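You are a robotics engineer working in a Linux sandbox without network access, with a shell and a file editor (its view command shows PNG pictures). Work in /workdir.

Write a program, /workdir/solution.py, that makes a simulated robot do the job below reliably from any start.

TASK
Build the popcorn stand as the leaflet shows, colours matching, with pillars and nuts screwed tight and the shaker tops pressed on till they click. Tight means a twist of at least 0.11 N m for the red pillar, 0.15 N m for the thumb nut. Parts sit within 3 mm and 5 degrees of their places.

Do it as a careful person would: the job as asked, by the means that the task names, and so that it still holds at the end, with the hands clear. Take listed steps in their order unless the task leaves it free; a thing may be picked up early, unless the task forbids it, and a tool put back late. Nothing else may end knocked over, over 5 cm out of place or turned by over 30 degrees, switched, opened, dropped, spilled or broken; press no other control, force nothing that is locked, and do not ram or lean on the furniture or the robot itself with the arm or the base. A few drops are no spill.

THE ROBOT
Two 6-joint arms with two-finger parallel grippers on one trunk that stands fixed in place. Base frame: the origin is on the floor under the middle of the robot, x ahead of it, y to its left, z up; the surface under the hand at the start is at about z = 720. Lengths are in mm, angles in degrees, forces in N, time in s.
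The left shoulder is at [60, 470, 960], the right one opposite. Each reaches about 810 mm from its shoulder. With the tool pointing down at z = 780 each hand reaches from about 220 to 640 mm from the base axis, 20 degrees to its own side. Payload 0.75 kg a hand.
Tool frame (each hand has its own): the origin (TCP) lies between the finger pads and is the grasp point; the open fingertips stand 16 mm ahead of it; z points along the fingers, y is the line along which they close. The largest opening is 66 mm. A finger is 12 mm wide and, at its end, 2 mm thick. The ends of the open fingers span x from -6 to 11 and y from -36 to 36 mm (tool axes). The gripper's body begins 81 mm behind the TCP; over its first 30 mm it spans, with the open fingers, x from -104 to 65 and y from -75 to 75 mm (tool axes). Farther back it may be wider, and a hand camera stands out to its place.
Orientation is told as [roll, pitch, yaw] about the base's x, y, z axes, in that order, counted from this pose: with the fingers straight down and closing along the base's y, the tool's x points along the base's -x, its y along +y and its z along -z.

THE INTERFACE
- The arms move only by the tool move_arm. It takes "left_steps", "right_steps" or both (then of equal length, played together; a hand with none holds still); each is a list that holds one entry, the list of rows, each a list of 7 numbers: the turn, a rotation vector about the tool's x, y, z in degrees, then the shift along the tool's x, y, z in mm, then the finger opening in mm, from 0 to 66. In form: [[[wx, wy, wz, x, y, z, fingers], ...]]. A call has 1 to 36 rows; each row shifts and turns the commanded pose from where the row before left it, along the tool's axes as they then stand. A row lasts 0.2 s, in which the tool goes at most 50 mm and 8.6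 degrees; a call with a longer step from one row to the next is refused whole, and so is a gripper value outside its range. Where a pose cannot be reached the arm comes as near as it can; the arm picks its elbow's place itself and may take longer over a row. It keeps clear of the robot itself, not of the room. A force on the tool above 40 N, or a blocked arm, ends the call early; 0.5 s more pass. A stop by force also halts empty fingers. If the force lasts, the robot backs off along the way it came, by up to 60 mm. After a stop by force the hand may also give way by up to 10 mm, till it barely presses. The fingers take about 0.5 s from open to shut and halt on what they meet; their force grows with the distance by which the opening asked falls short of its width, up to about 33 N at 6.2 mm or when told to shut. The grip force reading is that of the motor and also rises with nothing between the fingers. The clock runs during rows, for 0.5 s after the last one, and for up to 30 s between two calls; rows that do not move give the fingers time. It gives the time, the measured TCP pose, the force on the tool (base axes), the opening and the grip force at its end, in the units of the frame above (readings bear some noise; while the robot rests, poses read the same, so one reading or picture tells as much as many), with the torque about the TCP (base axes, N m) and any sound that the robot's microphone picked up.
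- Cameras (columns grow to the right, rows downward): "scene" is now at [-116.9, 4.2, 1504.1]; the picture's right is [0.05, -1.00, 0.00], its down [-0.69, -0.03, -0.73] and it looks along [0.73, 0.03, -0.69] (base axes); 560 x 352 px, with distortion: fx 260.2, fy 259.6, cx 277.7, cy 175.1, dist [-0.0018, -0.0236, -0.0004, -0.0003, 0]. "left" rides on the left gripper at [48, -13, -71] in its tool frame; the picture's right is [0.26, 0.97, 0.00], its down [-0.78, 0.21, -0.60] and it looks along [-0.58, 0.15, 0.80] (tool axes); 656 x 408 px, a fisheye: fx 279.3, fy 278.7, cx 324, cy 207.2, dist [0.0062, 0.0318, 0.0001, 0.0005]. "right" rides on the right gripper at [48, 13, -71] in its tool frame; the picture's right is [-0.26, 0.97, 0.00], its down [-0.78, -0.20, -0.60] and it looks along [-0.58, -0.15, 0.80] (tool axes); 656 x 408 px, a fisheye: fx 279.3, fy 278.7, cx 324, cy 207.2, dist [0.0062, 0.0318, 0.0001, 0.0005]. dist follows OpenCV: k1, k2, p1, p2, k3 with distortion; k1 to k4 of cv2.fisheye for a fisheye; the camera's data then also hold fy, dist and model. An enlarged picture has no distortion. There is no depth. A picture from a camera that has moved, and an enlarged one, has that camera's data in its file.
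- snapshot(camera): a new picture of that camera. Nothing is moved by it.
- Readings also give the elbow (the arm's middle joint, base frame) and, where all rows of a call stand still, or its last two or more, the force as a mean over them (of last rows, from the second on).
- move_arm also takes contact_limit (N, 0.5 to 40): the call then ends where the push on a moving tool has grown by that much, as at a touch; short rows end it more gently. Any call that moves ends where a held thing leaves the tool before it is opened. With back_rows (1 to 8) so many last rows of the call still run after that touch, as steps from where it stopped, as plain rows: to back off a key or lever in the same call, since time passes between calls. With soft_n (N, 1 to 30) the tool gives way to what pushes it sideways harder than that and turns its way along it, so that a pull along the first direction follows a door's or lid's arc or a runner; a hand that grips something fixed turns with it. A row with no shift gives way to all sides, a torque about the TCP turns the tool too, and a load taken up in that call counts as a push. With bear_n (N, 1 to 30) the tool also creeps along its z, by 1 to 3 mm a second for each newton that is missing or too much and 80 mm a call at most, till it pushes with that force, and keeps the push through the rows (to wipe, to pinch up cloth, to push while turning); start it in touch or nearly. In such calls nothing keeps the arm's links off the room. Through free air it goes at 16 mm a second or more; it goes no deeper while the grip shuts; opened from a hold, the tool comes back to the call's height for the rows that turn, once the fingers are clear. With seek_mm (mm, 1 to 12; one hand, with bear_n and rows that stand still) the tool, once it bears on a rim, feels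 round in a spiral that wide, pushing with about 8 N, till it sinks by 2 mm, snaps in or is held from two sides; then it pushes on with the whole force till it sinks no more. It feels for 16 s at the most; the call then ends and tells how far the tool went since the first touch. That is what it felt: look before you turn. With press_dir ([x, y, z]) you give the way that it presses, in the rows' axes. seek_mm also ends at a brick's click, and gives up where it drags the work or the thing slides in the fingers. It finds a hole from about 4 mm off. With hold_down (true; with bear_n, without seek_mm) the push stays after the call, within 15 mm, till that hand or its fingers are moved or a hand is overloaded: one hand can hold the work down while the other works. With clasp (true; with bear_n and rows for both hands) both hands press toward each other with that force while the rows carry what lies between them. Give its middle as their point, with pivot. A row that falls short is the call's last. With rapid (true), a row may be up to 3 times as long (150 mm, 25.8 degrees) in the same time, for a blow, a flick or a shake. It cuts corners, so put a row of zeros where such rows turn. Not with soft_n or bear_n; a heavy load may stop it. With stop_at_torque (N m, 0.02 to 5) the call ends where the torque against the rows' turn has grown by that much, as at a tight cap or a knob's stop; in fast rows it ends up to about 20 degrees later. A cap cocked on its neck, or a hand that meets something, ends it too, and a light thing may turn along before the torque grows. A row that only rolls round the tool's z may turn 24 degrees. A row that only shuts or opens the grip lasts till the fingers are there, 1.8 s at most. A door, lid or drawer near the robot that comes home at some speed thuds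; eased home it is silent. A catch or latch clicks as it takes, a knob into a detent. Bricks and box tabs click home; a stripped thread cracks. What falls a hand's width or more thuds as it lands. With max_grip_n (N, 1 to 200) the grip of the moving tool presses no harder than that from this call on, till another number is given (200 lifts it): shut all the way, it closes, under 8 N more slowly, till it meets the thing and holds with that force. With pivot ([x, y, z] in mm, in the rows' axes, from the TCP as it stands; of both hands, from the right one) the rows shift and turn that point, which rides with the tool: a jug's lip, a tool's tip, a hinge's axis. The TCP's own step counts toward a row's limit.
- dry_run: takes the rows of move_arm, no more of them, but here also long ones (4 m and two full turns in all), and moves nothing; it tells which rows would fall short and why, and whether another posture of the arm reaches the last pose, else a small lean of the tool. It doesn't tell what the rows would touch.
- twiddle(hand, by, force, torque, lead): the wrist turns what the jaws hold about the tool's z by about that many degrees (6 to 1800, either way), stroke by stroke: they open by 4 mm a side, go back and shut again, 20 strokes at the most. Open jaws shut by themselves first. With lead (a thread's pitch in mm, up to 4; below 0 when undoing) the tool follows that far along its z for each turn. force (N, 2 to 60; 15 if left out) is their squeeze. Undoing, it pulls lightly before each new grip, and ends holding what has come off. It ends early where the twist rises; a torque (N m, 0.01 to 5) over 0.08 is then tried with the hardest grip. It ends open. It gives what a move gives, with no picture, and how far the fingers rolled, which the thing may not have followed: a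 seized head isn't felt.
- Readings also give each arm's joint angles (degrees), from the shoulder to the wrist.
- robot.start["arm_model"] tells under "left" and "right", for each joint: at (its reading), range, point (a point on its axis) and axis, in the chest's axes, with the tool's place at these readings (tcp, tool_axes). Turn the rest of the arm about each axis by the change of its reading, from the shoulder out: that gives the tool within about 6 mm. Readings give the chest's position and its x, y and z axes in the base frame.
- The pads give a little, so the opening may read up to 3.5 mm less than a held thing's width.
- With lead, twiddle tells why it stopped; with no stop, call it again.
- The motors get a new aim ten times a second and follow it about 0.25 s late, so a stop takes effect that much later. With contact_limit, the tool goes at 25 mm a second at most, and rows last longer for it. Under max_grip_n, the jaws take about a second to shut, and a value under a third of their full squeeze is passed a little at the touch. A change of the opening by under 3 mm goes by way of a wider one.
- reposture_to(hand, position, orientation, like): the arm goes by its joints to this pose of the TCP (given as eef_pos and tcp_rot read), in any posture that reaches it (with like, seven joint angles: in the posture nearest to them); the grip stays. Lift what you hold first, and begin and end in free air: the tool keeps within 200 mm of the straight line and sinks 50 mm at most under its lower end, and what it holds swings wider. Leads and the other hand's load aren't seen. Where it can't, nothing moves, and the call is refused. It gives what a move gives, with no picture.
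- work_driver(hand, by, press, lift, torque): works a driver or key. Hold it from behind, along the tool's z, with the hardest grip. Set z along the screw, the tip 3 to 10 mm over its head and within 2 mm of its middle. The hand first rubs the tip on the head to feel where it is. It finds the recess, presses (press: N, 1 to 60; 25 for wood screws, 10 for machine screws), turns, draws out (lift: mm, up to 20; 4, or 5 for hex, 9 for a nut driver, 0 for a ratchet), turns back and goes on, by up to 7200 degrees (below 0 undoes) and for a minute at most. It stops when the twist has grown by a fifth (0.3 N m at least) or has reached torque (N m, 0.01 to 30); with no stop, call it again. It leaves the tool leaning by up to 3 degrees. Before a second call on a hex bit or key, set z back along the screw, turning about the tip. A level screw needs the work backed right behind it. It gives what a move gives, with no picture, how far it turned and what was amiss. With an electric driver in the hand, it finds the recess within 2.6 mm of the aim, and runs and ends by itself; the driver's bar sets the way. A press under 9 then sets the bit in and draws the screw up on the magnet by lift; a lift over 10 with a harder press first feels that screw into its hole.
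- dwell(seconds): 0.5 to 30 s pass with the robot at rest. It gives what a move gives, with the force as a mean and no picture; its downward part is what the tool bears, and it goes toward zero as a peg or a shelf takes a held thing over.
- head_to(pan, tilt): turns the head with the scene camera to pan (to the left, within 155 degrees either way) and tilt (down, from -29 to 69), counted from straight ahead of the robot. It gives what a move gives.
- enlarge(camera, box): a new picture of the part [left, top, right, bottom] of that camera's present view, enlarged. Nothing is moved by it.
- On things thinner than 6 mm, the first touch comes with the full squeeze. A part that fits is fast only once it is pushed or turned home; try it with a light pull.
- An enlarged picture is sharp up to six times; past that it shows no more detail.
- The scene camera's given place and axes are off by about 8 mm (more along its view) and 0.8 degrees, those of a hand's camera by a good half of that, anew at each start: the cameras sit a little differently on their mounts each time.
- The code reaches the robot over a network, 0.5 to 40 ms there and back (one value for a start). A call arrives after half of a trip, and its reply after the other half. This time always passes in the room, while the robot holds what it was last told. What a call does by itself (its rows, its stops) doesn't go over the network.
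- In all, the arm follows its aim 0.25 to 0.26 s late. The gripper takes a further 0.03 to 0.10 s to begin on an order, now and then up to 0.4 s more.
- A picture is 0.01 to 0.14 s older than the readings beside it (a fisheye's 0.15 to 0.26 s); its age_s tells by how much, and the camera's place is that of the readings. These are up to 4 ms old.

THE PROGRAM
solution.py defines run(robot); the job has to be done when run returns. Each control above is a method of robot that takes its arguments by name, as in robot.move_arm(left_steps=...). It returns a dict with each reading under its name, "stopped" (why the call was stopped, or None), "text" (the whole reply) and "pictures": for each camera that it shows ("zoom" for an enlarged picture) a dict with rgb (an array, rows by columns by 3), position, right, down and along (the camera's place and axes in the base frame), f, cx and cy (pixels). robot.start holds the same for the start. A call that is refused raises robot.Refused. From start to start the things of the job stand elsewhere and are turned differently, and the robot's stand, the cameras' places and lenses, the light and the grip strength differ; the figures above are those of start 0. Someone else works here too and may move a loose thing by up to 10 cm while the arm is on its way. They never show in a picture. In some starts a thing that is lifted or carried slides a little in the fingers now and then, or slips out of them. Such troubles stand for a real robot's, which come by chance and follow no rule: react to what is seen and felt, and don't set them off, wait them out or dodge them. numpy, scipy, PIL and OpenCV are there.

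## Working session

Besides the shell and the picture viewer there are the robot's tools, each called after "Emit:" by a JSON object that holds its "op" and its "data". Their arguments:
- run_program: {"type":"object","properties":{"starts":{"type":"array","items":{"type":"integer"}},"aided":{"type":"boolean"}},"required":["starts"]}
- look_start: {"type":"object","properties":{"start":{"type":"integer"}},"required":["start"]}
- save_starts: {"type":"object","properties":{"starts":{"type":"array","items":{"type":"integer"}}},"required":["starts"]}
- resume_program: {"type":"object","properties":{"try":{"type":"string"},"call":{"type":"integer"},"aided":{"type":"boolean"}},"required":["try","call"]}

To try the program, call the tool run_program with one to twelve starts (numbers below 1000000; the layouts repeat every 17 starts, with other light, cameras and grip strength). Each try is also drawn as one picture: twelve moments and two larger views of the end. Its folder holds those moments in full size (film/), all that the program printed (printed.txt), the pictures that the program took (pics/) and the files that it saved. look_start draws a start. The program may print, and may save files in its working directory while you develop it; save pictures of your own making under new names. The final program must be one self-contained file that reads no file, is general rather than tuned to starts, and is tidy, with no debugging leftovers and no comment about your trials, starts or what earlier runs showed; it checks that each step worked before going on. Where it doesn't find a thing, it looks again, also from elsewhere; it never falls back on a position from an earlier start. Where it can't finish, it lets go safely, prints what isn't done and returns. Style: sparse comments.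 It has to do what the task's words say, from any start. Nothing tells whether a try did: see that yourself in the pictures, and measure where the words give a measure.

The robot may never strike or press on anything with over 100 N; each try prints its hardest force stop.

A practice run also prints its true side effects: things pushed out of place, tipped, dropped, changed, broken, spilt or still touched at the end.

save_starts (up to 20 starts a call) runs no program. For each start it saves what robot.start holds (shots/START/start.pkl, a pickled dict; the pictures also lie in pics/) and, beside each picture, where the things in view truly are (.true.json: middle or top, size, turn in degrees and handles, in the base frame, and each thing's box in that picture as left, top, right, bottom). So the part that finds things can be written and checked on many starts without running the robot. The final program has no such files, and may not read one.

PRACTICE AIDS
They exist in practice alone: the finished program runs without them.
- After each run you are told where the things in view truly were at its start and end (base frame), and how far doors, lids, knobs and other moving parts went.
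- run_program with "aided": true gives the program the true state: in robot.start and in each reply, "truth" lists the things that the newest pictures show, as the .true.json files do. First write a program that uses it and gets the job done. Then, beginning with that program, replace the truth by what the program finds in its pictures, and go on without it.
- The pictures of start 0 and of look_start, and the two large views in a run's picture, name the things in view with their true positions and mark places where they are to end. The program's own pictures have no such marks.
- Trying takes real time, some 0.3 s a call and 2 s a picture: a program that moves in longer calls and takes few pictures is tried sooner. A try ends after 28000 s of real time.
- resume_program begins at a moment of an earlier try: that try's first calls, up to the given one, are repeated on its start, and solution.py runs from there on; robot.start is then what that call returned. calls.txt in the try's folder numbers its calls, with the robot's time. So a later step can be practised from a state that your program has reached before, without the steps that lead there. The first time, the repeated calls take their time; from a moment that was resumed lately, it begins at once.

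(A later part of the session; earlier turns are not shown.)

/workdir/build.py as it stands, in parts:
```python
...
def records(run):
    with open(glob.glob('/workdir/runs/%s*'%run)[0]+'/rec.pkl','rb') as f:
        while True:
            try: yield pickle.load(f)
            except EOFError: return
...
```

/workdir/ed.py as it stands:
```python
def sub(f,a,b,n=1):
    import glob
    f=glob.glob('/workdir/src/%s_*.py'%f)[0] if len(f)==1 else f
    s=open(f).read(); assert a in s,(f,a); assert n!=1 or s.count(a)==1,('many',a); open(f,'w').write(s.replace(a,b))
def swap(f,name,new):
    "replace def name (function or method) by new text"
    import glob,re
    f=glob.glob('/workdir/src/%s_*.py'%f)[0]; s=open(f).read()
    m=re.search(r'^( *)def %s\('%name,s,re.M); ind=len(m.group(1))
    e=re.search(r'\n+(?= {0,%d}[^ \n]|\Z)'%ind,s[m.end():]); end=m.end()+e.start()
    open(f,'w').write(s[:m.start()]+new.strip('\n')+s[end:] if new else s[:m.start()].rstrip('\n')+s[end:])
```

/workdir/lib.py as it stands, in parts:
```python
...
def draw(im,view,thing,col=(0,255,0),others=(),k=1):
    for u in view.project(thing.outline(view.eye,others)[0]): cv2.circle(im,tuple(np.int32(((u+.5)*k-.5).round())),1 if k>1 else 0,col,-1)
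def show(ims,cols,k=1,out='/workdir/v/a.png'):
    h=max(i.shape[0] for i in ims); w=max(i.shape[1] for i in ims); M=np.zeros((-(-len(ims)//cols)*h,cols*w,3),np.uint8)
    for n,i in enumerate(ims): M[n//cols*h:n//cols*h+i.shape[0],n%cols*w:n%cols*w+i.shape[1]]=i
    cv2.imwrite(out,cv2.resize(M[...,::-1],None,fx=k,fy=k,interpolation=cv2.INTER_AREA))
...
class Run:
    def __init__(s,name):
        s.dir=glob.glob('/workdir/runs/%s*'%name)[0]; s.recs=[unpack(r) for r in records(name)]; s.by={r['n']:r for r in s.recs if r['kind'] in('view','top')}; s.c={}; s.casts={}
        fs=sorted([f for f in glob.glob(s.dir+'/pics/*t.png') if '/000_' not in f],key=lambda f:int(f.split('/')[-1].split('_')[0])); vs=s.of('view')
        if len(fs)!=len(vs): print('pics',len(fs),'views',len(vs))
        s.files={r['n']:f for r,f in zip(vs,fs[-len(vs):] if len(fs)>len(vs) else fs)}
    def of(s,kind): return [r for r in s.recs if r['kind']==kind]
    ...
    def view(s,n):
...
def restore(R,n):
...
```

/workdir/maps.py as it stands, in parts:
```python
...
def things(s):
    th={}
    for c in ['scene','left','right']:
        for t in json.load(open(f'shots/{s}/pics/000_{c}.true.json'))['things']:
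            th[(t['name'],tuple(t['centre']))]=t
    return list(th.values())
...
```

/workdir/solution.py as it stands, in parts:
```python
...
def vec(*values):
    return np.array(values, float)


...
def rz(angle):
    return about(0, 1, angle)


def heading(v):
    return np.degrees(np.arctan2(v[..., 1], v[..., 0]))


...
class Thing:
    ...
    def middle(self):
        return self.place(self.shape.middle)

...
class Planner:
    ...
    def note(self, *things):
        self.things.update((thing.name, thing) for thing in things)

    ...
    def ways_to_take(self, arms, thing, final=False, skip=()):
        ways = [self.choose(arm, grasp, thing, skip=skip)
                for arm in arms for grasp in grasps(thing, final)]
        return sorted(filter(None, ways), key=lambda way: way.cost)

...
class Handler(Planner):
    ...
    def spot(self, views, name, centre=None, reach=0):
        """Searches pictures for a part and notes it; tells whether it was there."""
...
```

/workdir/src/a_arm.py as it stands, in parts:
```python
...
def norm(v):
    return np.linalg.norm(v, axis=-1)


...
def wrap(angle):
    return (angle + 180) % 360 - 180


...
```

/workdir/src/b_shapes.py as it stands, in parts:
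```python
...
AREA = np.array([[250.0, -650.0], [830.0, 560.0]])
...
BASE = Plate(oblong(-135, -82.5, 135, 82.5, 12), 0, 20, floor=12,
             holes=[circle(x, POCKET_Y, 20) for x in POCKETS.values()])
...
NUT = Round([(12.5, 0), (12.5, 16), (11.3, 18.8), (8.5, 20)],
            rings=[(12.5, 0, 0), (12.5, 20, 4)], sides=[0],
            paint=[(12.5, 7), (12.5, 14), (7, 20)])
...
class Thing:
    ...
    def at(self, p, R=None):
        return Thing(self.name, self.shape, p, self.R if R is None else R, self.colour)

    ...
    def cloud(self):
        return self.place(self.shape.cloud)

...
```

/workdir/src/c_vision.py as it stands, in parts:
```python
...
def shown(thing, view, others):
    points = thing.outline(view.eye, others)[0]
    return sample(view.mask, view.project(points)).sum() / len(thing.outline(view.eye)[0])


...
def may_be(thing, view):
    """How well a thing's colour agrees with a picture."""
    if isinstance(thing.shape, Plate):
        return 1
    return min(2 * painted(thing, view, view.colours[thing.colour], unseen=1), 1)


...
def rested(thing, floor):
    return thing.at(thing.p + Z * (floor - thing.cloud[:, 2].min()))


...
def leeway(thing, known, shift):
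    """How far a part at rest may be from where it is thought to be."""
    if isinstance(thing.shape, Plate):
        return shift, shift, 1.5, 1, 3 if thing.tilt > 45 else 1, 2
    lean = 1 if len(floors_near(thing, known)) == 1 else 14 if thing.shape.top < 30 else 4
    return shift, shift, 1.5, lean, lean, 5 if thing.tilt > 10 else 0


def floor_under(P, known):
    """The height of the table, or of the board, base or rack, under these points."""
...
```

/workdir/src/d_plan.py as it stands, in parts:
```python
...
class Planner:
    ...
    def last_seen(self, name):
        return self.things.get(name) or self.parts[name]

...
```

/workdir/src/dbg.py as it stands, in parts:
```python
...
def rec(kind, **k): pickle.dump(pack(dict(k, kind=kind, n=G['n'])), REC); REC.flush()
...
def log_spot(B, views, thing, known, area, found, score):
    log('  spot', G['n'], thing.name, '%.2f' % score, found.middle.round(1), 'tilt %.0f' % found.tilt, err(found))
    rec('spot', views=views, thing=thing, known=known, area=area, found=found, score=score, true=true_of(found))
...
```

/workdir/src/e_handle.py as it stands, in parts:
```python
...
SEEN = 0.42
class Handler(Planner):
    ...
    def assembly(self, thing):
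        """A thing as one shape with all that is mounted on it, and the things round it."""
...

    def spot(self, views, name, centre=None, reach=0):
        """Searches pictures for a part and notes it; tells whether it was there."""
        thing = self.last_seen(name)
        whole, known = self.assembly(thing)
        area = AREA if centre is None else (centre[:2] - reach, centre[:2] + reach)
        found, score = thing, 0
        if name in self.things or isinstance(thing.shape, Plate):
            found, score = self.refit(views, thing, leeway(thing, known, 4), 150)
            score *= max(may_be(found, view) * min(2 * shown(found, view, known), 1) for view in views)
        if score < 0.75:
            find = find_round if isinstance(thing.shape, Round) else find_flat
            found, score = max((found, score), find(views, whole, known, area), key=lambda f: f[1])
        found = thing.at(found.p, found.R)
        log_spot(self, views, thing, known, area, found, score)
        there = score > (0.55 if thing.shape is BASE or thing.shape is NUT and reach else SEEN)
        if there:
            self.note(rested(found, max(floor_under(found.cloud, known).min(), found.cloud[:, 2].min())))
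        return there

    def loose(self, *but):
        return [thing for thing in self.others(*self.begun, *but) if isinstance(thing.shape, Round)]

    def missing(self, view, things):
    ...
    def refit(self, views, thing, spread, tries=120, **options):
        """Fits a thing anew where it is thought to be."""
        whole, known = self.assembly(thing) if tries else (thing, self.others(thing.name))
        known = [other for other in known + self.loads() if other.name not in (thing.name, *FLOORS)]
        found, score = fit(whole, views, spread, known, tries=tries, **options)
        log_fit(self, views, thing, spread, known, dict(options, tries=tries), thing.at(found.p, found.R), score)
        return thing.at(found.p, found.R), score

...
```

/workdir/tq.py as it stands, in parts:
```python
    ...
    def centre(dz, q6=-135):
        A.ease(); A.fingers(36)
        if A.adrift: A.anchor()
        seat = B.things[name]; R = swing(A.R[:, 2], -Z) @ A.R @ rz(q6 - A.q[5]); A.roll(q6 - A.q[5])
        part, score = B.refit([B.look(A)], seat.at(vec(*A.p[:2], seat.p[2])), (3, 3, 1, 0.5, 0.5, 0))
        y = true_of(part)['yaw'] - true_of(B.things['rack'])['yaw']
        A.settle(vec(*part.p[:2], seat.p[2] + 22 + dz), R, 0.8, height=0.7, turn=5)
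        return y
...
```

```bash
cd /workdir && export OMP_NUM_THREADS=1 OPENBLAS_NUM_THREADS=1 && python -m pyflakes solution.py 2>&1 | head -5; python - <<'E'
from lib import *
import lib
lib.log_fit=lib.log_spot=lambda *a:None
# replay some spots and holds with the new code
for name in ('040_start1013','040_start1018'):
    R=Run(name); sp=R.of('spot'); k=0
    for r in [r for r in sp if r['thing'].name in('base','sign') and r['n']>800][:9]:
        B=restore(R,r['n']); views=[R.view(v) for v in r['views']]; nm=r['thing'].name
        B.note(*[t for t in r['known']]); B.note(r['thing'])
        t=time.time(); ok=B.spot(views,nm,r['thing'].middle,24)
        print(name,r['n'],nm,'old %.2f'%r['score'],ok,B.things[nm].middle.round(1),round(heading(B.things[nm].R[:,0]),1),r['true'] and (r['true']['centre'],r['true']['yaw']),'%.1fs'%(time.time()-t), len(B.ways_to_take([B.left],B.things[nm],True)) if nm=='sign' else '')
E
```

```text
python3.13: No module named pyflakes
040_start1013 950 base old 0.73 True [307.1  -2.5 730. ] -87.2 ([314.0, -4.0, 736.0], -87.0) 5.8s 
040_start1013 983 base old 0.40 True [319.9 -33.6 730. ] -88.9 ([326.0, -35.0, 736.0], -89.0) 0.2s 
040_start1013 989 base old 0.61 True [320.1 -33.7 730. ] -89.0 ([326.0, -35.0, 736.0], -89.0) 0.3s 
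040_start1013 992 base old 0.21 False [331.1 -65.  730. ] -90.1 ([326.0, -35.0, 736.0], -89.0) 3.5s 
040_start1013 1004 base old 0.59 True [319.4 -33.3 730. ] -89.1 ([326.0, -35.0, 736.0], -89.0) 1.0s 
040_start1013 1007 base old 0.31 True [321.2 -99.6 730. ] -89.0 ([326.0, -35.0, 736.0], -89.0) 1.1s 
040_start1013 1010 base old 0.26 False [340.6 -96.7 730. ] -92.0 ([326.0, -35.0, 736.0], -89.0) 1.2s 
040_start1013 1013 base old 0.24 False [340.6 -96.7 730. ] -92.0 ([326.0, -35.0, 736.0], -89.0) 1.2s 
040_start1013 1016 base old 0.27 False [340.6 -96.7 730. ] -92.0 ([326.0, -35.0, 736.0], -89.0) 1.2s 
040_start1018 1128 base old 0.84 True [318.8 -35.2 730. ] -91.0 ([308.0, -37.0, 736.0], -91.0) 0.1s 
040_start1018 1310 sign old 0.93 True [668.6 211.9 775. ] -89.4 ([657.0, 200.0, 775.0], -90.0) 0.3s 2
040_start1018 1344 base old 0.89 True [309.4 -50.  730. ] -96.0 ([300.0, -53.0, 736.0], -96.0) 0.2s 
040_start1018 1348 sign old 0.88 True [325.3 280.9 722.2] -119.9 ([319.0, 277.0, 722.0], -120.0) 0.1s 3
040_start1018 1354 base old 0.81 True [311.7 -49.9 730. ] -96.0 ([300.0, -53.0, 736.0], -96.0) 0.1s 
040_start1018 1359 sign old 0.97 True [325.4 280.6 722.7] -120.0 ([319.0, 277.0, 722.0], -120.0) 0.1s 3
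040_start1018 1366 base old 0.81 True [311.2 -49.7 730. ] -96.0 ([300.0, -53.0, 736.0], -96.0) 0.2s 
040_start1018 1370 sign old 0.97 True [325.3 280.5 723.7] -119.9 ([319.0, 277.0, 722.0], -120.0) 0.1s 3
040_start1018 1376 base old 0.80 True [311.2 -49.8 730. ] -96.0 ([300.0, -53.0, 736.0], -96.0) 0.2s 
```

```bash
cd /workdir && export OMP_NUM_THREADS=1 OPENBLAS_NUM_THREADS=1 && python - <<'E'
from ed import *
swap('e','spot','''
    def spot(self, views, name, centre=None, reach=0):
        """Searches pictures for a part and notes it; tells whether it was there."""
        thing = self.last_seen(name)
        whole, known = self.assembly(thing)
        flat = isinstance(thing.shape, Plate)
        # Plates are sought widely, because their holes repeat.
        area = AREA if centre is None else centre[:2] + np.c_[[-1, 1]] * max(reach, 120 * flat)
        found, score = thing, 0
        if flat or name in self.things:
            found, score = self.refit(views, thing, leeway(thing, known, 4), 150)
            score *= max(may_be(found, view) * min(2 * shown(found, view, known), 1) for view in views)
        if score < (0.68 if flat else 0.75):
            other = (find_flat if flat else find_round)(views, whole, known, area)
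            found, score = max((found, score), other, key=lambda f: f[1])
        found = thing.at(found.p, found.R)
        log_spot(self, views, thing, known, area, found, score)
        there = score > (0.55 if thing.shape is BASE or thing.shape is NUT and reach else SEEN)
        if there:
            self.note(rested(found, max(floor_under(found.cloud, known).min(), found.cloud[:, 2].min())))
        return there
''')
E
python - <<'E'
from lib import *
import lib
lib.log_fit=lambda *a:None
S=[0]
def ls(*a): S[0]=a[-1]
lib.log_spot=ls
for name in ('040_start1013','040_start1006'):
    R=Run(name); sp=R.of('spot'); k=0
    for r in [r for r in sp if r['thing'].name in('base',) and r['n']>800][:9]:
        B=restore(R,r['n']); views=[R.view(v) for v in r['views']]; nm=r['thing'].name
        B.note(*[t for t in r['known']]); B.note(r['thing'])
        t=time.time(); ok=B.spot(views,nm,r['thing'].middle,24)
        print(name,r['n'],nm,'old %.2f new %.2f'%(r['score'],S[0]),ok,B.things[nm].middle.round(1),round(heading(B.things[nm].R[:,0]),1),r['true'] and (r['true']['centre'],r['true']['yaw']),'%.1fs'%(time.time()-t))
E
grep -h "spot.* base " runs/040_start10{05,06,08,16,17,18,19}/log.txt | grep -v fit | awk '{print $4}' | sort | tr '\n' ' '
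```

```text
040_start1013 950 base old 0.73 new 0.73 True [307.1  -2.5 730. ] -87.2 ([314.0, -4.0, 736.0], -87.0) 0.1s
040_start1013 983 base old 0.40 new 0.85 True [319.9 -33.6 730. ] -88.9 ([326.0, -35.0, 736.0], -89.0) 0.1s
040_start1013 989 base old 0.61 new 0.84 True [320.1 -33.7 730. ] -89.0 ([326.0, -35.0, 736.0], -89.0) 0.3s
040_start1013 992 base old 0.21 new 0.35 False [331.1 -65.  730. ] -90.1 ([326.0, -35.0, 736.0], -89.0) 12.4s
040_start1013 1004 base old 0.59 new 0.87 True [319.4 -33.3 730. ] -89.0 ([326.0, -35.0, 736.0], -89.0) 3.5s
040_start1013 1007 base old 0.31 new 0.72 True [321.3 -99.6 730. ] -89.1 ([326.0, -35.0, 736.0], -89.0) 0.1s
040_start1013 1010 base old 0.26 new 0.30 False [340.6 -96.7 730. ] -92.0 ([326.0, -35.0, 736.0], -89.0) 5.2s
040_start1013 1013 base old 0.24 new 0.29 False [340.6 -96.7 730. ] -92.0 ([326.0, -35.0, 736.0], -89.0) 3.3s
040_start1013 1016 base old 0.27 new 0.09 False [340.6 -96.7 730. ] -92.0 ([326.0, -35.0, 736.0], -89.0) 1.4s
040_start1006 943 base old 0.76 new 0.76 True [315.  -18.5 730. ] -90.6 ([321.0, -14.0, 736.0], -91.0) 0.2s
040_start1006 1208 base old 0.81 new 0.81 True [308.2 -19.9 730. ] -93.5 ([315.0, -16.0, 736.0], -94.0) 0.2s
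040_start1006 1412 base old 0.71 new 0.71 True [308.5 -20.3 730. ] -93.6 ([315.0, -16.0, 736.0], -94.0) 0.3s
040_start1006 1707 base old 0.67 new 0.67 True [308.8 -19.8 730. ] -93.7 ([315.0, -16.0, 736.0], -94.0) 19.0s
040_start1006 1725 base old 0.65 new 0.65 True [308.7 -19.6 730. ] -93.7 ([315.0, -16.0, 736.0], -94.0) 17.5s
0.60 0.62 0.65 0.65 0.66 0.67 0.71 0.75 0.76 0.80 0.80 0.80 0.80 0.81 0.81 0.81 0.81 0.82 0.82 0.84 0.84 0.84 0.86 0.86 0.88 0.89 0.89 0.89 0.89 0.90 0.91 0.93 0.93 0.93 0.94 0.95 0.95 
```

```bash
cd /workdir && export OMP_NUM_THREADS=1 OPENBLAS_NUM_THREADS=1 && python - <<'E'
from lib import *
import lib
lib.log_fit=lib.log_spot=lambda *a:None
R=Run('040_start1013'); ims=[]
for n in (992,1007,1010,1016):
    B=restore(R,n); v=R.view(n); b=B.last_seen('base').at(vec(320,-33.6,720),rz(-89)); B.note(b)
    w,k=B.assembly(b); f,s=B.refit([v],b,(4,4,1.5,1,1,2)); print(n,s,shown(w,v,k),sorted(B.mounted),v.rec['width'])
    im=v.rgb.copy(); draw(im,v,w); ims.append(im)
show(ims,2,0.7)
E
```

```text
992 0.9099910167226049 0.48666555 ['left nut', 'left pillar', 'rack', 'right pillar'] 12.0
1007 0.9062753010832237 0.4782019 ['left nut', 'left pillar', 'rack', 'right pillar'] 12.0
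1010 0.6777873276205054 0.40719128 ['left nut', 'left pillar', 'rack', 'right pillar'] 12.0
1016 0.39851851253776105 0.11716371 ['left nut', 'left pillar', 'rack', 'right pillar'] 12.0
```

View /workdir/v/a.png

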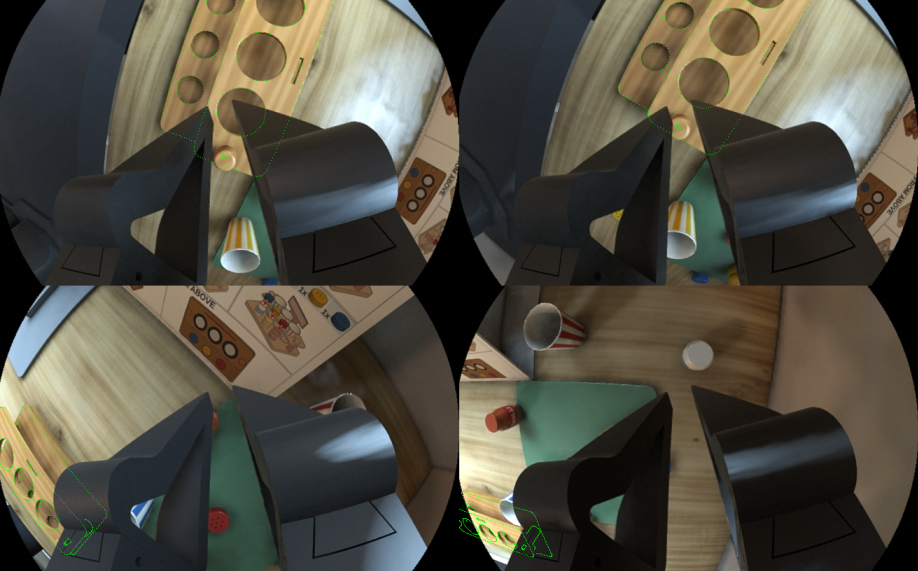

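Emit:
{"op": "run_program", "data": {"starts": [1023,1024,1026,1027,1028,1030,1031,1035], "aided": true}}

```text
start 1023: the program ran to its end; ended at 1261 s after 1033 calls; force stops 0; side effects: none; picture: runs/041_start1023/film.png
truly, at the start (base frame, mm): popcorn stand base middle [509.0, -6.0, 736.0], turned -97.0 degrees; tub rack middle [558.0, 295.0, 749.0], turned -90.0 degrees; popcorn sign middle [658.0, 295.0, 775.0], turned -90.0 degrees; blue striped popcorn tub middle [463.0, -295.0, 772.0], turned -126.0 degrees; salt shaker middle [770.0, -264.0, 753.0], turned -21.0 degrees; yellow striped popcorn tub middle [597.0, -220.0, 772.0], turned 23.0 degrees; cheese shaker middle [613.0, -344.0, 762.0], turned 126.0 degrees; red striped popcorn tub middle [731.0, -504.0, 763.0], turned -149.0 degrees; chilli shaker middle [649.0, -84.0, 753.0], turned 102.0 degrees; red pillar middle [517.0, 463.0, 733.0], turned 178.0 degrees; thumb nut middle [368.0, 416.0, 730.0], turned -97.0 degrees; red pillar middle [371.0, 166.0, 751.0], turned 53.0 degrees; blue shaker top middle [420.0, -211.0, 737.0], turned -177.0 degrees; yellow shaker top middle [332.0, -95.0, 728.0], turned -14.0 degrees; red shaker top middle [420.0, -433.0, 734.0], turned -44.0 degrees; grey parts board middle [550.0, 295.0, 733.0], turned -90.0 degrees
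truly, at the end (base frame, mm): popcorn stand base middle [330.0, -23.0, 736.0], turned -95.0 degrees; tub rack middle [359.0, -26.0, 788.0], turned -95.0 degrees; popcorn sign middle [730.0, 444.0, 770.0], turned -79.0 degrees; blue striped popcorn tub middle [463.0, -295.0, 772.0], turned -126.0 degrees; salt shaker middle [770.0, -264.0, 753.0], turned -21.0 degrees; yellow striped popcorn tub middle [597.0, -220.0, 772.0], turned 23.0 degrees; cheese shaker middle [613.0, -344.0, 762.0], turned 126.0 degrees; red striped popcorn tub middle [731.0, -504.0, 763.0], turned -149.0 degrees; chilli shaker middle [649.0, -84.0, 753.0], turned 102.0 degrees; red pillar middle [363.0, 94.0, 771.0], turned -43.0 degrees; thumb nut middle [363.0, 94.0, 802.0], turned -160.0 degrees; red pillar middle [342.0, -143.0, 771.0], turned -52.0 degrees; thumb nut middle [790.0, 357.0, 730.0], turned 123.0 degrees; blue shaker top middle [523.0, -390.0, 737.0], turned 145.0 degrees; yellow shaker top middle [347.0, -289.0, 728.0], turned -33.0 degrees; red shaker top middle [420.0, -433.0, 734.0], turned -44.0 degrees
Stopped because the right nut cannot be reached. Not mounted: right nut, sign, blue tub, yellow tub, red tub, blue shaker, yellow shaker, red shaker, blue top, yellow top, red top.
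t 1260.5 ['894 the sign is no longer where it was', '907 the right nut is no longer where it was', '934 the right nut is no longer where it was', '961 the right nut is no longer where it was', '978 the right nut cannot be reached', '989 the right nut cannot be reached', '999 the right nut cannot be reached', '1010 the right nut cannot be reached', '1022 the right nut cannot be reached', '1032 the right nut cannot be reached']

start 1024: the program ran to its end; ended at 2037 s after 1818 calls; force stops 0; side effects: none; picture: runs/041_start1024/film.png
truly, at the start (base frame, mm): popcorn stand base middle [530.0, -5.0, 736.0], turned -90.0 degrees; tub rack middle [558.0, 295.0, 749.0], turned -90.0 degrees; popcorn sign middle [658.0, 295.0, 775.0], turned -90.0 degrees; blue striped popcorn tub middle [598.0, -489.0, 744.0], turned 5.0 degrees; salt shaker middle [651.0, -59.0, 753.0], turned 98.0 degrees; yellow striped popcorn tub middle [654.0, -537.0, 763.0], turned 109.0 degrees; cheese shaker middle [375.0, -392.0, 753.0], turned 54.0 degrees; red striped popcorn tub middle [360.0, -480.0, 763.0], turned -18.0 degrees; chilli shaker middle [363.0, -221.0, 753.0], turned -107.0 degrees; red pillar middle [382.0, 330.0, 751.0], turned 141.0 degrees; red pillar middle [726.0, 245.0, 751.0], turned -146.0 degrees; thumb nut middle [415.0, -41.0, 730.0], turned -147.0 degrees; blue shaker top middle [306.0, 28.0, 728.0], turned 61.0 degrees; yellow shaker top middle [654.0, -355.0, 737.0], turned 49.0 degrees; red shaker top middle [495.0, -265.0, 737.0], turned -41.0 degrees; green parts board middle [550.0, -305.0, 724.0], turned -90.0 degrees
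truly, at the end (base frame, mm): popcorn stand base middle [317.0, -33.0, 736.0], turned -88.0 degrees; tub rack middle [346.0, -32.0, 788.0], turned -88.0 degrees; popcorn sign middle [380.0, -31.0, 820.0], turned -88.0 degrees; blue striped popcorn tub middle [337.0, 35.0, 783.0], turned 90.0 degrees; salt shaker middle [261.0, 31.0, 765.0], turned -131.0 degrees; yellow striped popcorn tub middle [340.0, -31.0, 783.0], turned 168.0 degrees; cheese shaker middle [264.0, -34.0, 765.0], turned 146.0 degrees; red striped popcorn tub middle [342.0, -97.0, 783.0], turned 32.0 degrees; chilli shaker middle [268.0, -100.0, 765.0], turned -86.0 degrees; thumb nut middle [344.0, -151.0, 802.0], turned 78.0 degrees; red pillar middle [344.0, -151.0, 771.0], turned -56.0 degrees; thumb nut middle [334.0, 87.0, 802.0], turned 172.0 degrees; blue shaker top middle [261.0, 31.0, 796.0], turned 72.0 degrees; yellow shaker top middle [264.0, -34.0, 796.0], turned 122.0 degrees; red shaker top middle [268.0, -100.0, 796.0], turned 2.0 degrees
t 2037.1 []

start 1026: the program ran to its end; ended at 1950 s after 1679 calls; force stops 0; side effects: none; picture: runs/041_start1026/film.png
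truly, at the start (base frame, mm): popcorn stand base middle [450.0, 17.0, 736.0], turned 180.0 degrees; tub rack middle [558.0, 295.0, 749.0], turned -90.0 degrees; popcorn sign middle [658.0, 295.0, 775.0], turned -90.0 degrees; blue striped popcorn tub middle [639.0, -195.0, 772.0], turned -93.0 degrees; salt shaker middle [366.0, -127.0, 753.0], turned -133.0 degrees; yellow striped popcorn tub middle [299.0, -349.0, 763.0], turned 86.0 degrees; cheese shaker middle [646.0, -355.0, 762.0], turned 138.0 degrees; red striped popcorn tub middle [480.0, -420.0, 772.0], turned 82.0 degrees; chilli shaker middle [786.0, -308.0, 753.0], turned -41.0 degrees; red pillar middle [478.0, 176.0, 760.0], turned 173.0 degrees; thumb nut middle [417.0, 460.0, 730.0], turned 39.0 degrees; red pillar middle [640.0, 133.0, 751.0], turned -56.0 degrees; blue shaker top middle [651.0, -500.0, 728.0], turned 71.0 degrees; yellow shaker top middle [650.0, -77.0, 728.0], turned -167.0 degrees; red shaker top middle [344.0, -244.0, 728.0], turned -142.0 degrees; green parts board middle [550.0, -305.0, 724.0], turned -90.0 degrees
truly, at the end (base frame, mm): popcorn stand base middle [321.0, -26.0, 736.0], turned -95.0 degrees; tub rack middle [350.0, -29.0, 788.0], turned -95.0 degrees; popcorn sign middle [384.0, -32.0, 820.0], turned -95.0 degrees; blue striped popcorn tub middle [349.0, 39.0, 783.0], turned -59.0 degrees; salt shaker middle [275.0, 45.0, 765.0], turned 11.0 degrees; yellow striped popcorn tub middle [343.0, -29.0, 783.0], turned -180.0 degrees; cheese shaker middle [268.0, -20.0, 765.0], turned -177.0 degrees; red striped popcorn tub middle [337.0, -94.0, 783.0], turned 127.0 degrees; chilli shaker middle [263.0, -87.0, 765.0], turned 131.0 degrees; red pillar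 middle [353.0, 91.0, 771.0], turned -132.0 degrees; thumb nut middle [353.0, 91.0, 802.0], turned 78.0 degrees; red pillar middle [333.0, -146.0, 771.0], turned 71.0 degrees; thumb nut middle [333.0, -146.0, 802.0], turned -163.0 degrees; blue shaker top middle [275.0, 45.0, 796.0], turned 141.0 degrees; yellow shaker top middle [268.0, -20.0, 796.0], turned 168.0 degrees; red shaker top middle [263.0, -87.0, 796.0], turned -117.0 degrees
t 1949.7 []

start 1027: the program ran to its end; ended at 1871 s after 1705 calls; force stops 0; side effects: none; picture: runs/041_start1027/film.png
truly, at the start (base frame, mm): popcorn stand base middle [537.0, 1.0, 736.0], turned -81.0 degrees; tub rack middle [558.0, 295.0, 749.0], turned -90.0 degrees; popcorn sign middle [658.0, 295.0, 775.0], turned -90.0 degrees; blue striped popcorn tub middle [786.0, -392.0, 763.0], turned 174.0 degrees; salt shaker middle [564.0, -495.0, 739.0], turned -178.0 degrees; yellow striped popcorn tub middle [611.0, -344.0, 772.0], turned -150.0 degrees; cheese shaker middle [421.0, -526.0, 753.0], turned -94.0 degrees; red striped popcorn tub middle [448.0, -248.0, 772.0], turned -129.0 degrees; chilli shaker middle [581.0, -187.0, 762.0], turned -128.0 degrees; red pillar middle [439.0, 468.0, 751.0], turned -133.0 degrees; thumb nut middle [376.0, 90.0, 730.0], turned 2.0 degrees; red pillar middle [478.0, 350.0, 760.0], turned -96.0 degrees; thumb nut middle [391.0, 402.0, 730.0], turned -136.0 degrees; blue shaker top middle [347.0, -428.0, 728.0], turned -11.0 degrees; yellow shaker top middle [349.0, -214.0, 728.0], turned 94.0 degrees; red shaker top middle [323.0, -362.0, 728.0], turned 173.0 degrees
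truly, at the end (base frame, mm): popcorn stand base middle [310.0, -31.0, 736.0], turned -95.0 degrees; tub rack middle [340.0, -34.0, 788.0], turned -96.0 degrees; popcorn sign middle [373.0, -38.0, 820.0], turned -96.0 degrees; blue striped popcorn tub middle [339.0, 31.0, 783.0], turned 49.0 degrees; salt shaker middle [264.0, 40.0, 765.0], turned 26.0 degrees; yellow striped popcorn tub middle [331.0, -33.0, 783.0], turned -117.0 degrees; cheese shaker middle [258.0, -25.0, 765.0], turned 11.0 degrees; red striped popcorn tub middle [326.0, -99.0, 783.0], turned -106.0 degrees; chilli shaker middle [252.0, -91.0, 765.0], turned -63.0 degrees; thumb nut middle [321.0, -151.0, 802.0], turned -148.0 degrees; red pillar middle [321.0, -151.0, 771.0], turned 174.0 degrees; thumb nut middle [343.0, 86.0, 802.0], turned 156.0 degrees; blue shaker top middle [264.0, 40.0, 796.0], turned 52.0 degrees; yellow shaker top middle [258.0, -25.0, 796.0], turned 159.0 degrees; red shaker top middle [252.0, -91.0, 796.0], turned -114.0 degrees
t 1870.6 ['99 the yellow top is no longer where it was']

start 1028: the program ran to its end; ended at 2128 s after 2037 calls; force stops 0; side effects: none; picture: runs/041_start1028/film.png
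truly, at the start (base frame, mm): popcorn stand base middle [538.0, 1.0, 736.0], turned -90.0 degrees; tub rack middle [589.0, 304.0, 749.0], turned -92.0 degrees; popcorn sign middle [690.0, 301.0, 775.0], turned -92.0 degrees; blue striped popcorn tub middle [332.0, -351.0, 763.0], turned -106.0 degrees; salt shaker middle [671.0, -478.0, 753.0], turned -131.0 degrees; yellow striped popcorn tub middle [595.0, -339.0, 772.0], turned 16.0 degrees; cheese shaker middle [483.0, -231.0, 762.0], turned 42.0 degrees; red striped popcorn tub middle [446.0, -419.0, 772.0], turned -105.0 degrees; chilli shaker middle [327.0, 39.0, 753.0], turned 22.0 degrees; red pillar middle [456.0, 421.0, 760.0], turned -119.0 degrees; thumb nut middle [376.0, 249.0, 730.0], turned 2.0 degrees; red pillar middle [363.0, 379.0, 751.0], turned -36.0 degrees; thumb nut middle [371.0, -59.0, 730.0], turned -167.0 degrees; yellow shaker top middle [598.0, -203.0, 737.0], turned 37.0 degrees; red shaker top middle [297.0, -98.0, 728.0], turned -35.0 degrees; green parts board middle [562.0, -295.0, 724.0], turned -92.0 degrees
truly, at the end (base frame, mm): popcorn stand base middle [298.0, -29.0, 736.0], turned -90.0 degrees; tub rack middle [328.0, -30.0, 788.0], turned -90.0 degrees; popcorn sign middle [362.0, -30.0, 820.0], turned -90.0 degrees; blue striped popcorn tub middle [318.0, 37.0, 783.0], turned -60.0 degrees; salt shaker middle [245.0, 37.0, 765.0], turned 29.0 degrees; yellow striped popcorn tub middle [320.0, -28.0, 783.0], turned 47.0 degrees; cheese shaker middle [245.0, -29.0, 765.0], turned 81.0 degrees; red striped popcorn tub middle [320.0, -96.0, 783.0], turned 16.0 degrees; chilli shaker middle [245.0, -95.0, 765.0], turned 13.0 degrees; thumb nut middle [319.0,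 90.0, 802.0], turned -28.0 degrees; red pillar middle [321.0, -148.0, 771.0], turned -125.0 degrees; thumb nut middle [321.0, -148.0, 802.0], turned -103.0 degrees; blue shaker top middle [245.0, 37.0, 796.0], turned 0.0 degrees; yellow shaker top middle [245.0, -29.0, 796.0], turned 87.0 degrees; red shaker top middle [245.0, -95.0, 796.0], turned -55.0 degrees
t 2128.2 ['1264 the sign does not go into its place']

start 1030: the program ran to its end; ended at 1806 s after 1670 calls; force stops 0; side effects: none; picture: runs/041_start1030/film.png
truly, at the start (base frame, mm): popcorn stand base middle [557.0, -3.0, 736.0], turned -90.0 degrees; tub rack middle [558.0, 295.0, 749.0], turned -90.0 degrees; popcorn sign middle [658.0, 295.0, 775.0], turned -90.0 degrees; blue striped popcorn tub middle [475.0, -190.0, 772.0], turned -74.0 degrees; salt shaker middle [738.0, -484.0, 753.0], turned -66.0 degrees; yellow striped popcorn tub middle [426.0, -296.0, 772.0], turned -161.0 degrees; cheese shaker middle [607.0, -374.0, 762.0], turned -94.0 degrees; red striped popcorn tub middle [763.0, -291.0, 763.0], turned 78.0 degrees; chilli shaker middle [631.0, -176.0, 762.0], turned 11.0 degrees; red pillar middle [364.0, 216.0, 751.0], turned 116.0 degrees; thumb nut middle [356.0, 95.0, 730.0], turned 16.0 degrees; red pillar middle [465.0, 270.0, 760.0], turned -97.0 degrees; thumb nut middle [463.0, 348.0, 739.0], turned 89.0 degrees; blue shaker top middle [561.0, -447.0, 733.0], turned 44.0 degrees; yellow shaker top middle [338.0, -367.0, 728.0], turned 17.0 degrees; red shaker top middle [354.0, -173.0, 728.0], turned 76.0 degrees
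truly, at the end (base frame, mm): popcorn stand base middle [324.0, -21.0, 736.0], turned -90.0 degrees; tub rack middle [354.0, -22.0, 788.0], turned -90.0 degrees; popcorn sign middle [388.0, -22.0, 820.0], turned -90.0 degrees; blue striped popcorn tub middle [347.0, 47.0, 783.0], turned -104.0 degrees; salt shaker middle [272.0, 45.0, 765.0], turned 134.0 degrees; yellow striped popcorn tub middle [345.0, -23.0, 783.0], turned -74.0 degrees; cheese shaker middle [271.0, -21.0, 765.0], turned -64.0 degrees; red striped popcorn tub middle [345.0, -88.0, 783.0], turned 162.0 degrees; chilli shaker middle [271.0, -86.0, 765.0], turned 145.0 degrees; red pillar middle [346.0, -140.0, 771.0], turned 149.0 degrees; thumb nut middle [346.0, -140.0, 802.0], turned 170.0 degrees; thumb nut middle [346.0, 98.0, 802.0], turned -39.0 degrees; blue shaker top middle [272.0, 45.0, 796.0], turned 148.0 degrees; yellow shaker top middle [271.0, -21.0, 796.0], turned 7.0 degrees; red shaker top middle [271.0, -86.0, 796.0], turned 126.0 degrees
t 1806.1 []

start 1031: the program ran to its end; ended at 2833 s after 2494 calls; force stops 0; side effects: none; picture: runs/041_start1031/film.png
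truly, at the start (base frame, mm): popcorn stand base middle [537.0, -15.0, 736.0], turned -93.0 degrees; tub rack middle [558.0, 295.0, 749.0], turned -90.0 degrees; popcorn sign middle [658.0, 295.0, 775.0], turned -90.0 degrees; blue striped popcorn tub middle [421.0, -282.0, 772.0], turned -117.0 degrees; salt shaker middle [519.0, -202.0, 762.0], turned -48.0 degrees; yellow striped popcorn tub middle [792.0, -298.0, 763.0], turned -34.0 degrees; cheese shaker middle [369.0, -365.0, 753.0], turned 103.0 degrees; red striped popcorn tub middle [599.0, -359.0, 772.0], turned -42.0 degrees; chilli shaker middle [371.0, 31.0, 753.0], turned 158.0 degrees; red pillar middle [366.0, 368.0, 732.0], turned -89.0 degrees; thumb nut middle [359.0, 221.0, 730.0], turned 14.0 degrees; red pillar middle [366.0, 424.0, 751.0], turned -80.0 degrees; thumb nut middle [474.0, 416.0, 739.0], turned -104.0 degrees; blue shaker top middle [350.0, -165.0, 728.0], turned -140.0 degrees; yellow shaker top middle [605.0, -506.0, 728.0], turned 4.0 degrees; red shaker top middle [486.0, -526.0, 728.0], turned 50.0 degrees
truly, at the end (base frame, mm): popcorn stand base middle [317.0, -31.0, 736.0], turned -89.0 degrees; tub rack middle [347.0, -31.0, 788.0], turned -89.0 degrees; popcorn sign middle [381.0, -31.0, 820.0], turned -89.0 degrees; blue striped popcorn tub middle [337.0, 35.0, 783.0], turned -156.0 degrees; salt shaker middle [264.0, 34.0, 765.0], turned -8.0 degrees; yellow striped popcorn tub middle [339.0, -31.0, 783.0], turned 28.0 degrees; cheese shaker middle [265.0, -31.0, 765.0], turned 163.0 degrees; red striped popcorn tub middle [340.0, -96.0, 783.0], turned -2.0 degrees; chilli shaker middle [265.0, -97.0, 765.0], turned 166.0 degrees; red pillar middle [341.0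, -150.0, 771.0], turned -157.0 degrees; thumb nut middle [341.0, -150.0, 802.0], turned -142.0 degrees; thumb nut middle [337.0, 88.0, 802.0], turned -109.0 degrees; blue shaker top middle [264.0, 34.0, 796.0], turned -119.0 degrees; yellow shaker top middle [265.0, -31.0, 796.0], turned 74.0 degrees; red shaker top middle [265.0, -97.0, 796.0], turned 149.0 degrees
Stopped because the blue tub is nowhere to be seen. Not mounted: blue tub.
t 2833.0 ['1063 the right nut is not between the fingers', '1533 the sign is not home and fast', '1642 a place is out of reach', '2037 the blue tub is not in its place', '2124 the blue tub is nowhere to be seen', '2144 a place is out of reach', '2167 a place is out of reach', '2257 the blue tub is nowhere to be seen', '2345 the blue tub is nowhere to be seen', '2366 a place is out of reach', '2379 a place is out of reach', '2403 a place is out of reach', '2493 the blue tub is nowhere to be seen']

start 1035: the program ran to its end; ended at 2472 s after 2030 calls; force stops 0; side effects: none; picture: runs/041_start1035/film.png
truly, at the start (base frame, mm): popcorn stand base middle [553.0, -88.0, 736.0], turned -92.0 degrees; tub rack middle [556.0, 200.0, 749.0], turned -90.0 degrees; popcorn sign middle [657.0, 200.0, 775.0], turned -90.0 degrees; blue striped popcorn tub middle [724.0, -584.0, 763.0], turned -104.0 degrees; salt shaker middle [734.0, -407.0, 753.0], turned -23.0 degrees; yellow striped popcorn tub middle [285.0, -332.0, 763.0], turned 44.0 degrees; cheese shaker middle [618.0, -412.0, 762.0], turned 52.0 degrees; red striped popcorn tub middle [365.0, -312.0, 745.0], turned -56.0 degrees; chilli shaker middle [614.0, -286.0, 762.0], turned -30.0 degrees; red pillar middle [393.0, 309.0, 751.0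], turned 171.0 degrees; thumb nut middle [419.0, 45.0, 730.0], turned -70.0 degrees; red pillar middle [433.0, 162.0, 760.0], turned -98.0 degrees; thumb nut middle [375.0, 98.0, 730.0], turned 117.0 degrees; blue shaker top middle [393.0, -600.0, 728.0], turned 180.0 degrees; yellow shaker top middle [522.0, -432.0, 737.0], turned -78.0 degrees; red shaker top middle [307.0, -112.0, 728.0], turned 86.0 degrees
truly, at the end (base frame, mm): popcorn stand base middle [305.0, -17.0, 736.0], turned -95.0 degrees; tub rack middle [335.0, -20.0, 788.0], turned -96.0 degrees; popcorn sign middle [369.0, -24.0, 820.0], turned -96.0 degrees; blue striped popcorn tub middle [335.0, 47.0, 783.0], turned -33.0 degrees; salt shaker middle [258.0, 54.0, 765.0], turned -72.0 degrees; yellow striped popcorn tub middle [327.0, -18.0, 783.0], turned 10.0 degrees; cheese shaker middle [252.0, -13.0, 765.0], turned -30.0 degrees; red striped popcorn tub middle [319.0, -85.0, 787.0], turned 99.0 degrees; chilli shaker middle [246.0, -77.0, 765.0], turned 15.0 degrees; thumb nut middle [316.0, -137.0, 802.0], turned 149.0 degrees; red pillar middle [316.0, -137.0, 771.0], turned 97.0 degrees; thumb nut middle [338.0, 100.0, 802.0], turned 136.0 degrees; blue shaker top middle [258.0, 54.0, 796.0], turned 79.0 degrees; yellow shaker top middle [522.0, -432.0, 737.0], turned -78.0 degrees; red shaker top middle [498.0, -322.0, 737.0], turned 46.0 degrees
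Stopped because the blue top is not home and fast. Not mounted: blue top, yellow top, red top.
t 2471.6 ['1472 a place is out of reach', '1562 the blue top is not in its place', '1593 the blue top has swung round in the fingers', '1711 the blue top is not home and fast', '1745 the blue top is not home and fast', '1784 the blue top is not home and fast', '1796 the blue top is not in its place', '1826 the blue top is not in the hand as it should be', '1939 the blue top is not home and fast', '1984 the blue top is not home and fast', '2029 the blue top is not home and fast']
```

```bash
cd /workdir && export OMP_NUM_THREADS=1 OPENBLAS_NUM_THREADS=1; sort -k2 -n /tmp/mem.txt | tail -2; grep -h END runs/041*/log.txt; cat > tp.py <<'E'
from lib import *
kind=sys.argv[2]
for d in sorted(glob.glob('runs/%s*'%sys.argv[1])):
    recs=[r for r in records(d[5:])]
    for name in ('left '+kind,'right '+kind):
        P=[r for r in recs if r['kind']=='probe' and r['name']==name]
        if not P: continue
        ref=lambda r:(r['rack'] if kind=='nut' else r['base']) 
        # angle zero: view before first roll
        m0=[m for m in recs if m['kind']=='move' and m['who'][:2]==['roll','stroke'] and m['n']<P[0]['n']][-1]
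        v=[v for v in recs if v['kind']=='view' and v['n']<m0['n']][-1]
        c=[t for t in v['truth'] if kind in t['name'] and norm(vec(*t['centre'][:2])-m0['p'][:2])<30]; b=[t for t in v['truth'] if 'base' in t['name'] or 'rack' in t['name'] and t['centre'][2]>780]
        y0=b[0]['yaw']-c[0]['yaw'] if b and c else 0
        o=[]
        for i,r in enumerate(P):
            if r['tag']=='first' or not r['part'] or not ref(r): continue
            a=wrap(ref(r)['yaw']-r['part']['yaw']-y0)
            o.append(('\n   G w%.1f b%d '%(r['w'],ref(r)['yaw']) if r['tag']=='grip' else '<' if r['tag']<0 else '')+'%d:%d'%(a,round(r['T']*100)))
        print(d[-4:],name[0],'F%.0f'%P[-1]['F'],repr(P[-1]['heard']),'b%d'%(ref(P[-1]) or dict(yaw=0))['yaw'],' '.join(o))
E
python tp.py 041 nut
```

```text
bash: line 304: setsid: command not found
END 1033 1260.5 2038 MB 314 cpu 156
END 1818 2037.1 3537 MB 314 cpu 209
END 1679 1949.7 3400 MB 314 cpu 238
END 1705 1870.6 3152 MB 316 cpu 150
END 2037 2128.2 3531 MB 314 cpu 187
END 1670 1806.1 3153 MB 313 cpu 131
END 2494 2833.0 4917 MB 310 cpu 369
END 2030 2471.6 4029 MB 314 cpu 417
1023 l F33 '' b-95 
   G w22.9 b-95 4:0 4:14 7:15 11:16 14:17 18:20 22:20 26:21 29:25 33:25 36:31 40:27 44:30 48:28 52:28 56:36 60:33 64:36 67:38 71:41 75:38 78:36 83:36 
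   G w22.4 b-95 83:6 85:34 89:40 92:52 96:49 101:44 104:51 108:46 112:48 116:51 119:56 123:53 124:60 125:47 125:49 126:46 126:30 127:55 129:25 129:36 130:52 131:48 131:48 <131:-11 <130:-45 <127:-44 <124:-42 123:17 124:33 124:45 127:60
1024 l F31 '' b-87 
   G w23.3 b-87 13:0 13:-2 13:13 16:18 19:22 23:19 27:22 31:25 34:16 38:23 42:26 45:29 49:27 53:32 57:30 61:34 64:38 68:37 71:36 73:40 76:41 79:43 82:47 
   G w23.3 b-87 83:4 83:30 84:27 85:28 85:24 85:16 85:15 85:16 85:10 85:23 86:30 86:28 86:41 87:33 87:49 91:50 95:47 99:44 103:53 107:46 111:47 114:50 118:48 <119:-6 <117:-33 <114:-55 <110:-54 109:5 110:52 113:61
1024 r F31 '' b-88 
   G w23.3 b-88 6:-3 6:7 6:7 7:12 10:17 14:17 17:23 21:18 24:27 28:24 31:27 36:18 39:21 43:21 46:36 50:24 53:42 56:26 59:28 62:45 67:38 70:39 74:29 
   G w22.6 b-88 75:2 76:34 78:31 79:36 80:41 80:14 82:34 86:39 89:48 93:44 96:46 100:47 104:47 108:46 112:48 116:52 120:56 123:63
1026 l F26 '' b-94 
   G w23.8 b-90 7:-1 10:19 13:25 17:31 21:31 23:29 24:30 24:18 24:8 24:16 24:13 24:32 26:41 29:39 32:45 35:44 38:51 40:53 40:40 40:40 41:36 41:28 41:59 
   G w23.8 b-90 41:-2 41:3 41:14 41:10 41:27 41:38 41:40 42:38 42:33 42:23 42:45 43:59 45:25 45:35 45:28 46:55 46:11 46:44 46:29 46:6 46:15 46:4 46:7 <46:-9 <46:-4
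1026 r F32 '' b-95 
   G w23.8 b-95 0:-2 2:20 6:16 10:28 13:28 17:31 21:32 23:33 23:22 23:20 23:15 23:13 23:10 25:11 28:23 30:21 34:28 37:30 41:27 44:33 48:35 52:36 55:42 
   G w22.4 b-95 56:5 57:38 62:34 65:32 69:31 73:35 77:34 81:43 85:41 89:42 93:40 97:42 101:41 104:41 107:43 109:47 111:50 113:52 115:60
1027 l F34 '' b-94 
   G w23.4 b-91 2:-3 2:7 2:14 3:18 6:22 9:29 13:28 16:29 19:35 22:39 25:39 28:41 31:45 34:48 36:47 36:41 36:35 36:29 37:31 37:54 40:23 40:42 40:46 
   G w22.8 b-91 40:-9 41:8 42:21 43:47 46:27 50:29 54:29 58:30 61:38 66:28 70:36 73:41 77:41 81:39 85:50 89:45 92:47 96:42 99:45 103:45 107:37 110:46 114:44 <115:-10 <114:-29 <112:-36 <112:-57 111:-2 112:22 112:35 112:55 112:50 113:42 112:34
1027 r F33 '' b-96 
   G w22.4 b-96 10:2 10:21 12:31 15:31 19:39 22:37 25:32 27:47 30:48 32:51 34:41 34:39 34:38 34:27 35:53 39:54 42:66 
   G w22.8 b-96 42:-2 42:33 42:47 42:40 42:22 42:40 42:16 43:42 43:54 43:24 47:28 51:26 52:23 54:34 57:50 61:54 65:50 69:40 73:40 77:36 80:51 84:58 87:60 <88:-6 <86:-38 <82:-33 <79:-45 78:19 80:50 85:46 88:45 91:62
1028 l F32 '' b-86 
   G w23.8 b-86 13:-7 13:-1 13:0 13:1 14:19 17:18 21:19 25:20 28:21 32:22 36:27 40:30 44:25 47:28 49:31 52:30 54:36 57:36 61:38 65:37 68:37 72:39 76:40 
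   G w23.0 b-86 78:2 79:30 83:35 86:31 89:35 91:39 92:41 92:32 93:39 96:44 100:43 104:46 108:42 111:41 114:60 118:57 120:35 121:54 123:68
1028 r F33 '' b-90 
   G w23.5 b-90 4:-4 6:24 10:24 15:19 19:21 22:21 26:22 30:23 34:26 38:28 42:27 46:27 50:25 53:33 57:32 60:33 62:33 62:23 62:19 62:9 62:18 63:24 63:31 
   G w22.1 b-90 63:-3 63:23 65:33 69:33 72:30 74:36 75:33 75:30 76:34 80:38 83:41 87:39 90:52 94:58 98:55 102:50 106:63
1030 l F21 '' b-90 
   G w22.7 b-88 7:-7 7:11 8:17 11:29 14:29 17:36 20:37 23:41 27:39 28:30 28:27 28:24 28:17 28:2 31:14 33:16 33:20 34:20 37:28 41:28 45:32 49:34 51:11 
   G w22.7 b-88 51:-2 51:8 51:31 51:36 55:29 58:27 62:29 65:26 67:29 67:29 68:22 68:14 68:32 72:31 73:6 73:22 73:31 74:28 75:28 76:10 76:47 80:46 84:43 <84:-8 <83:-39 <79:-30 <76:-38 75:22 78:36 82:37 84:48 88:41 92:49 95:51
1030 r F21 '' b-90 
   G w22.7 b-90 -3:-1 -2:6 2:9 6:8 9:19 13:14 17:19 20:20 23:22 27:18 31:20 34:19 38:18 42:28 46:23 49:22 53:26 56:26 60:36 63:32 67:41 69:33 69:25 
   G w23.5 b-90 70:2 70:17 70:15 70:22 71:33 72:15 72:34 73:33 75:25 75:20 75:31 75:39 76:15 76:11
1031 l F33 '' b-94 
   G w22.4 b-93 9:2 10:12 14:22 18:25 21:24 25:27 29:26 33:27 37:21 40:29 44:30 48:41 51:35 54:42 58:30 61:43 65:43 69:41 72:41 76:42 79:44 81:53 84:53 
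   G w22.8 b-94 85:8 85:36 85:31 85:34 85:32 85:8 85:33 85:47 86:23 86:15 86:59 86:6 86:13
1031 r F33 '' b-89 
   G w23.1 b-96 10:-6 10:9 10:5 10:20 13:26 16:22 19:28 22:33 26:28 30:34 31:26 32:38 33:26 36:26 39:36 43:25 46:27 50:28 51:26 54:24 56:16 57:6 57:23 
   G w22.8 b-92 56:-3 56:4 56:25 58:23 61:35 65:29 68:38 72:33 76:37 79:40 83:40 86:42 89:45 93:44 95:37 96:42 97:34 97:27 98:42 100:49 104:54 108:60 111:58 
   G w23.8 b-92 112:-2 112:13 112:6 112:9 112:2 112:27 112:46 114:45 115:45 115:37 115:34 115:29 115:31 115:45 115:13 115:49 117:40 119:60 121:37 121:38 122:26 123:45 125:57 <125:6 <125:-20 <125:-30 <125:-29 125:21 125:42 127:54 127:18 128:0 127:9 128:3
1035 l F17 '' b-93 
   G w23.4 b-89 15:-9 15:3 15:14 15:11 17:24 19:30 22:30 22:28 22:21 22:16 23:27 25:33 28:9 28:13 28:12 28:28 32:39 36:32 40:34 42:39 46:41 50:42 53:43 
   G w22.5 b-89 53:1 53:20 53:25 54:31 54:22 54:23 53:26 54:31 54:15 54:20 54:33 54:17 55:7 54:27 54:18 54:2 54:-5 54:12 54:1 54:16 54:-1
1035 r F23 '' b-96 
   G w24.0 b-96 1:-6 2:16 3:5 3:7 3:5 3:2 3:9 4:14 6:25 10:16 13:20 16:34 20:26 23:41 26:37 28:29 28:35 28:18 28:28 28:16 28:19 29:14 29:22 
   G w23.1 b-96 29:-1 29:-1 29:14 29:30 30:34 31:25 31:32 31:28 31:27 31:14 31:37 31:23 31:46 32:4 32:15 32:29 32:28 32:28 32:11 32:37 34:51 36:25 36:26 <36:-17 <36:-38 <36:-23 <36:-30 36:20 36:10 36:15 36:0 35:2 35:7 35:16
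```

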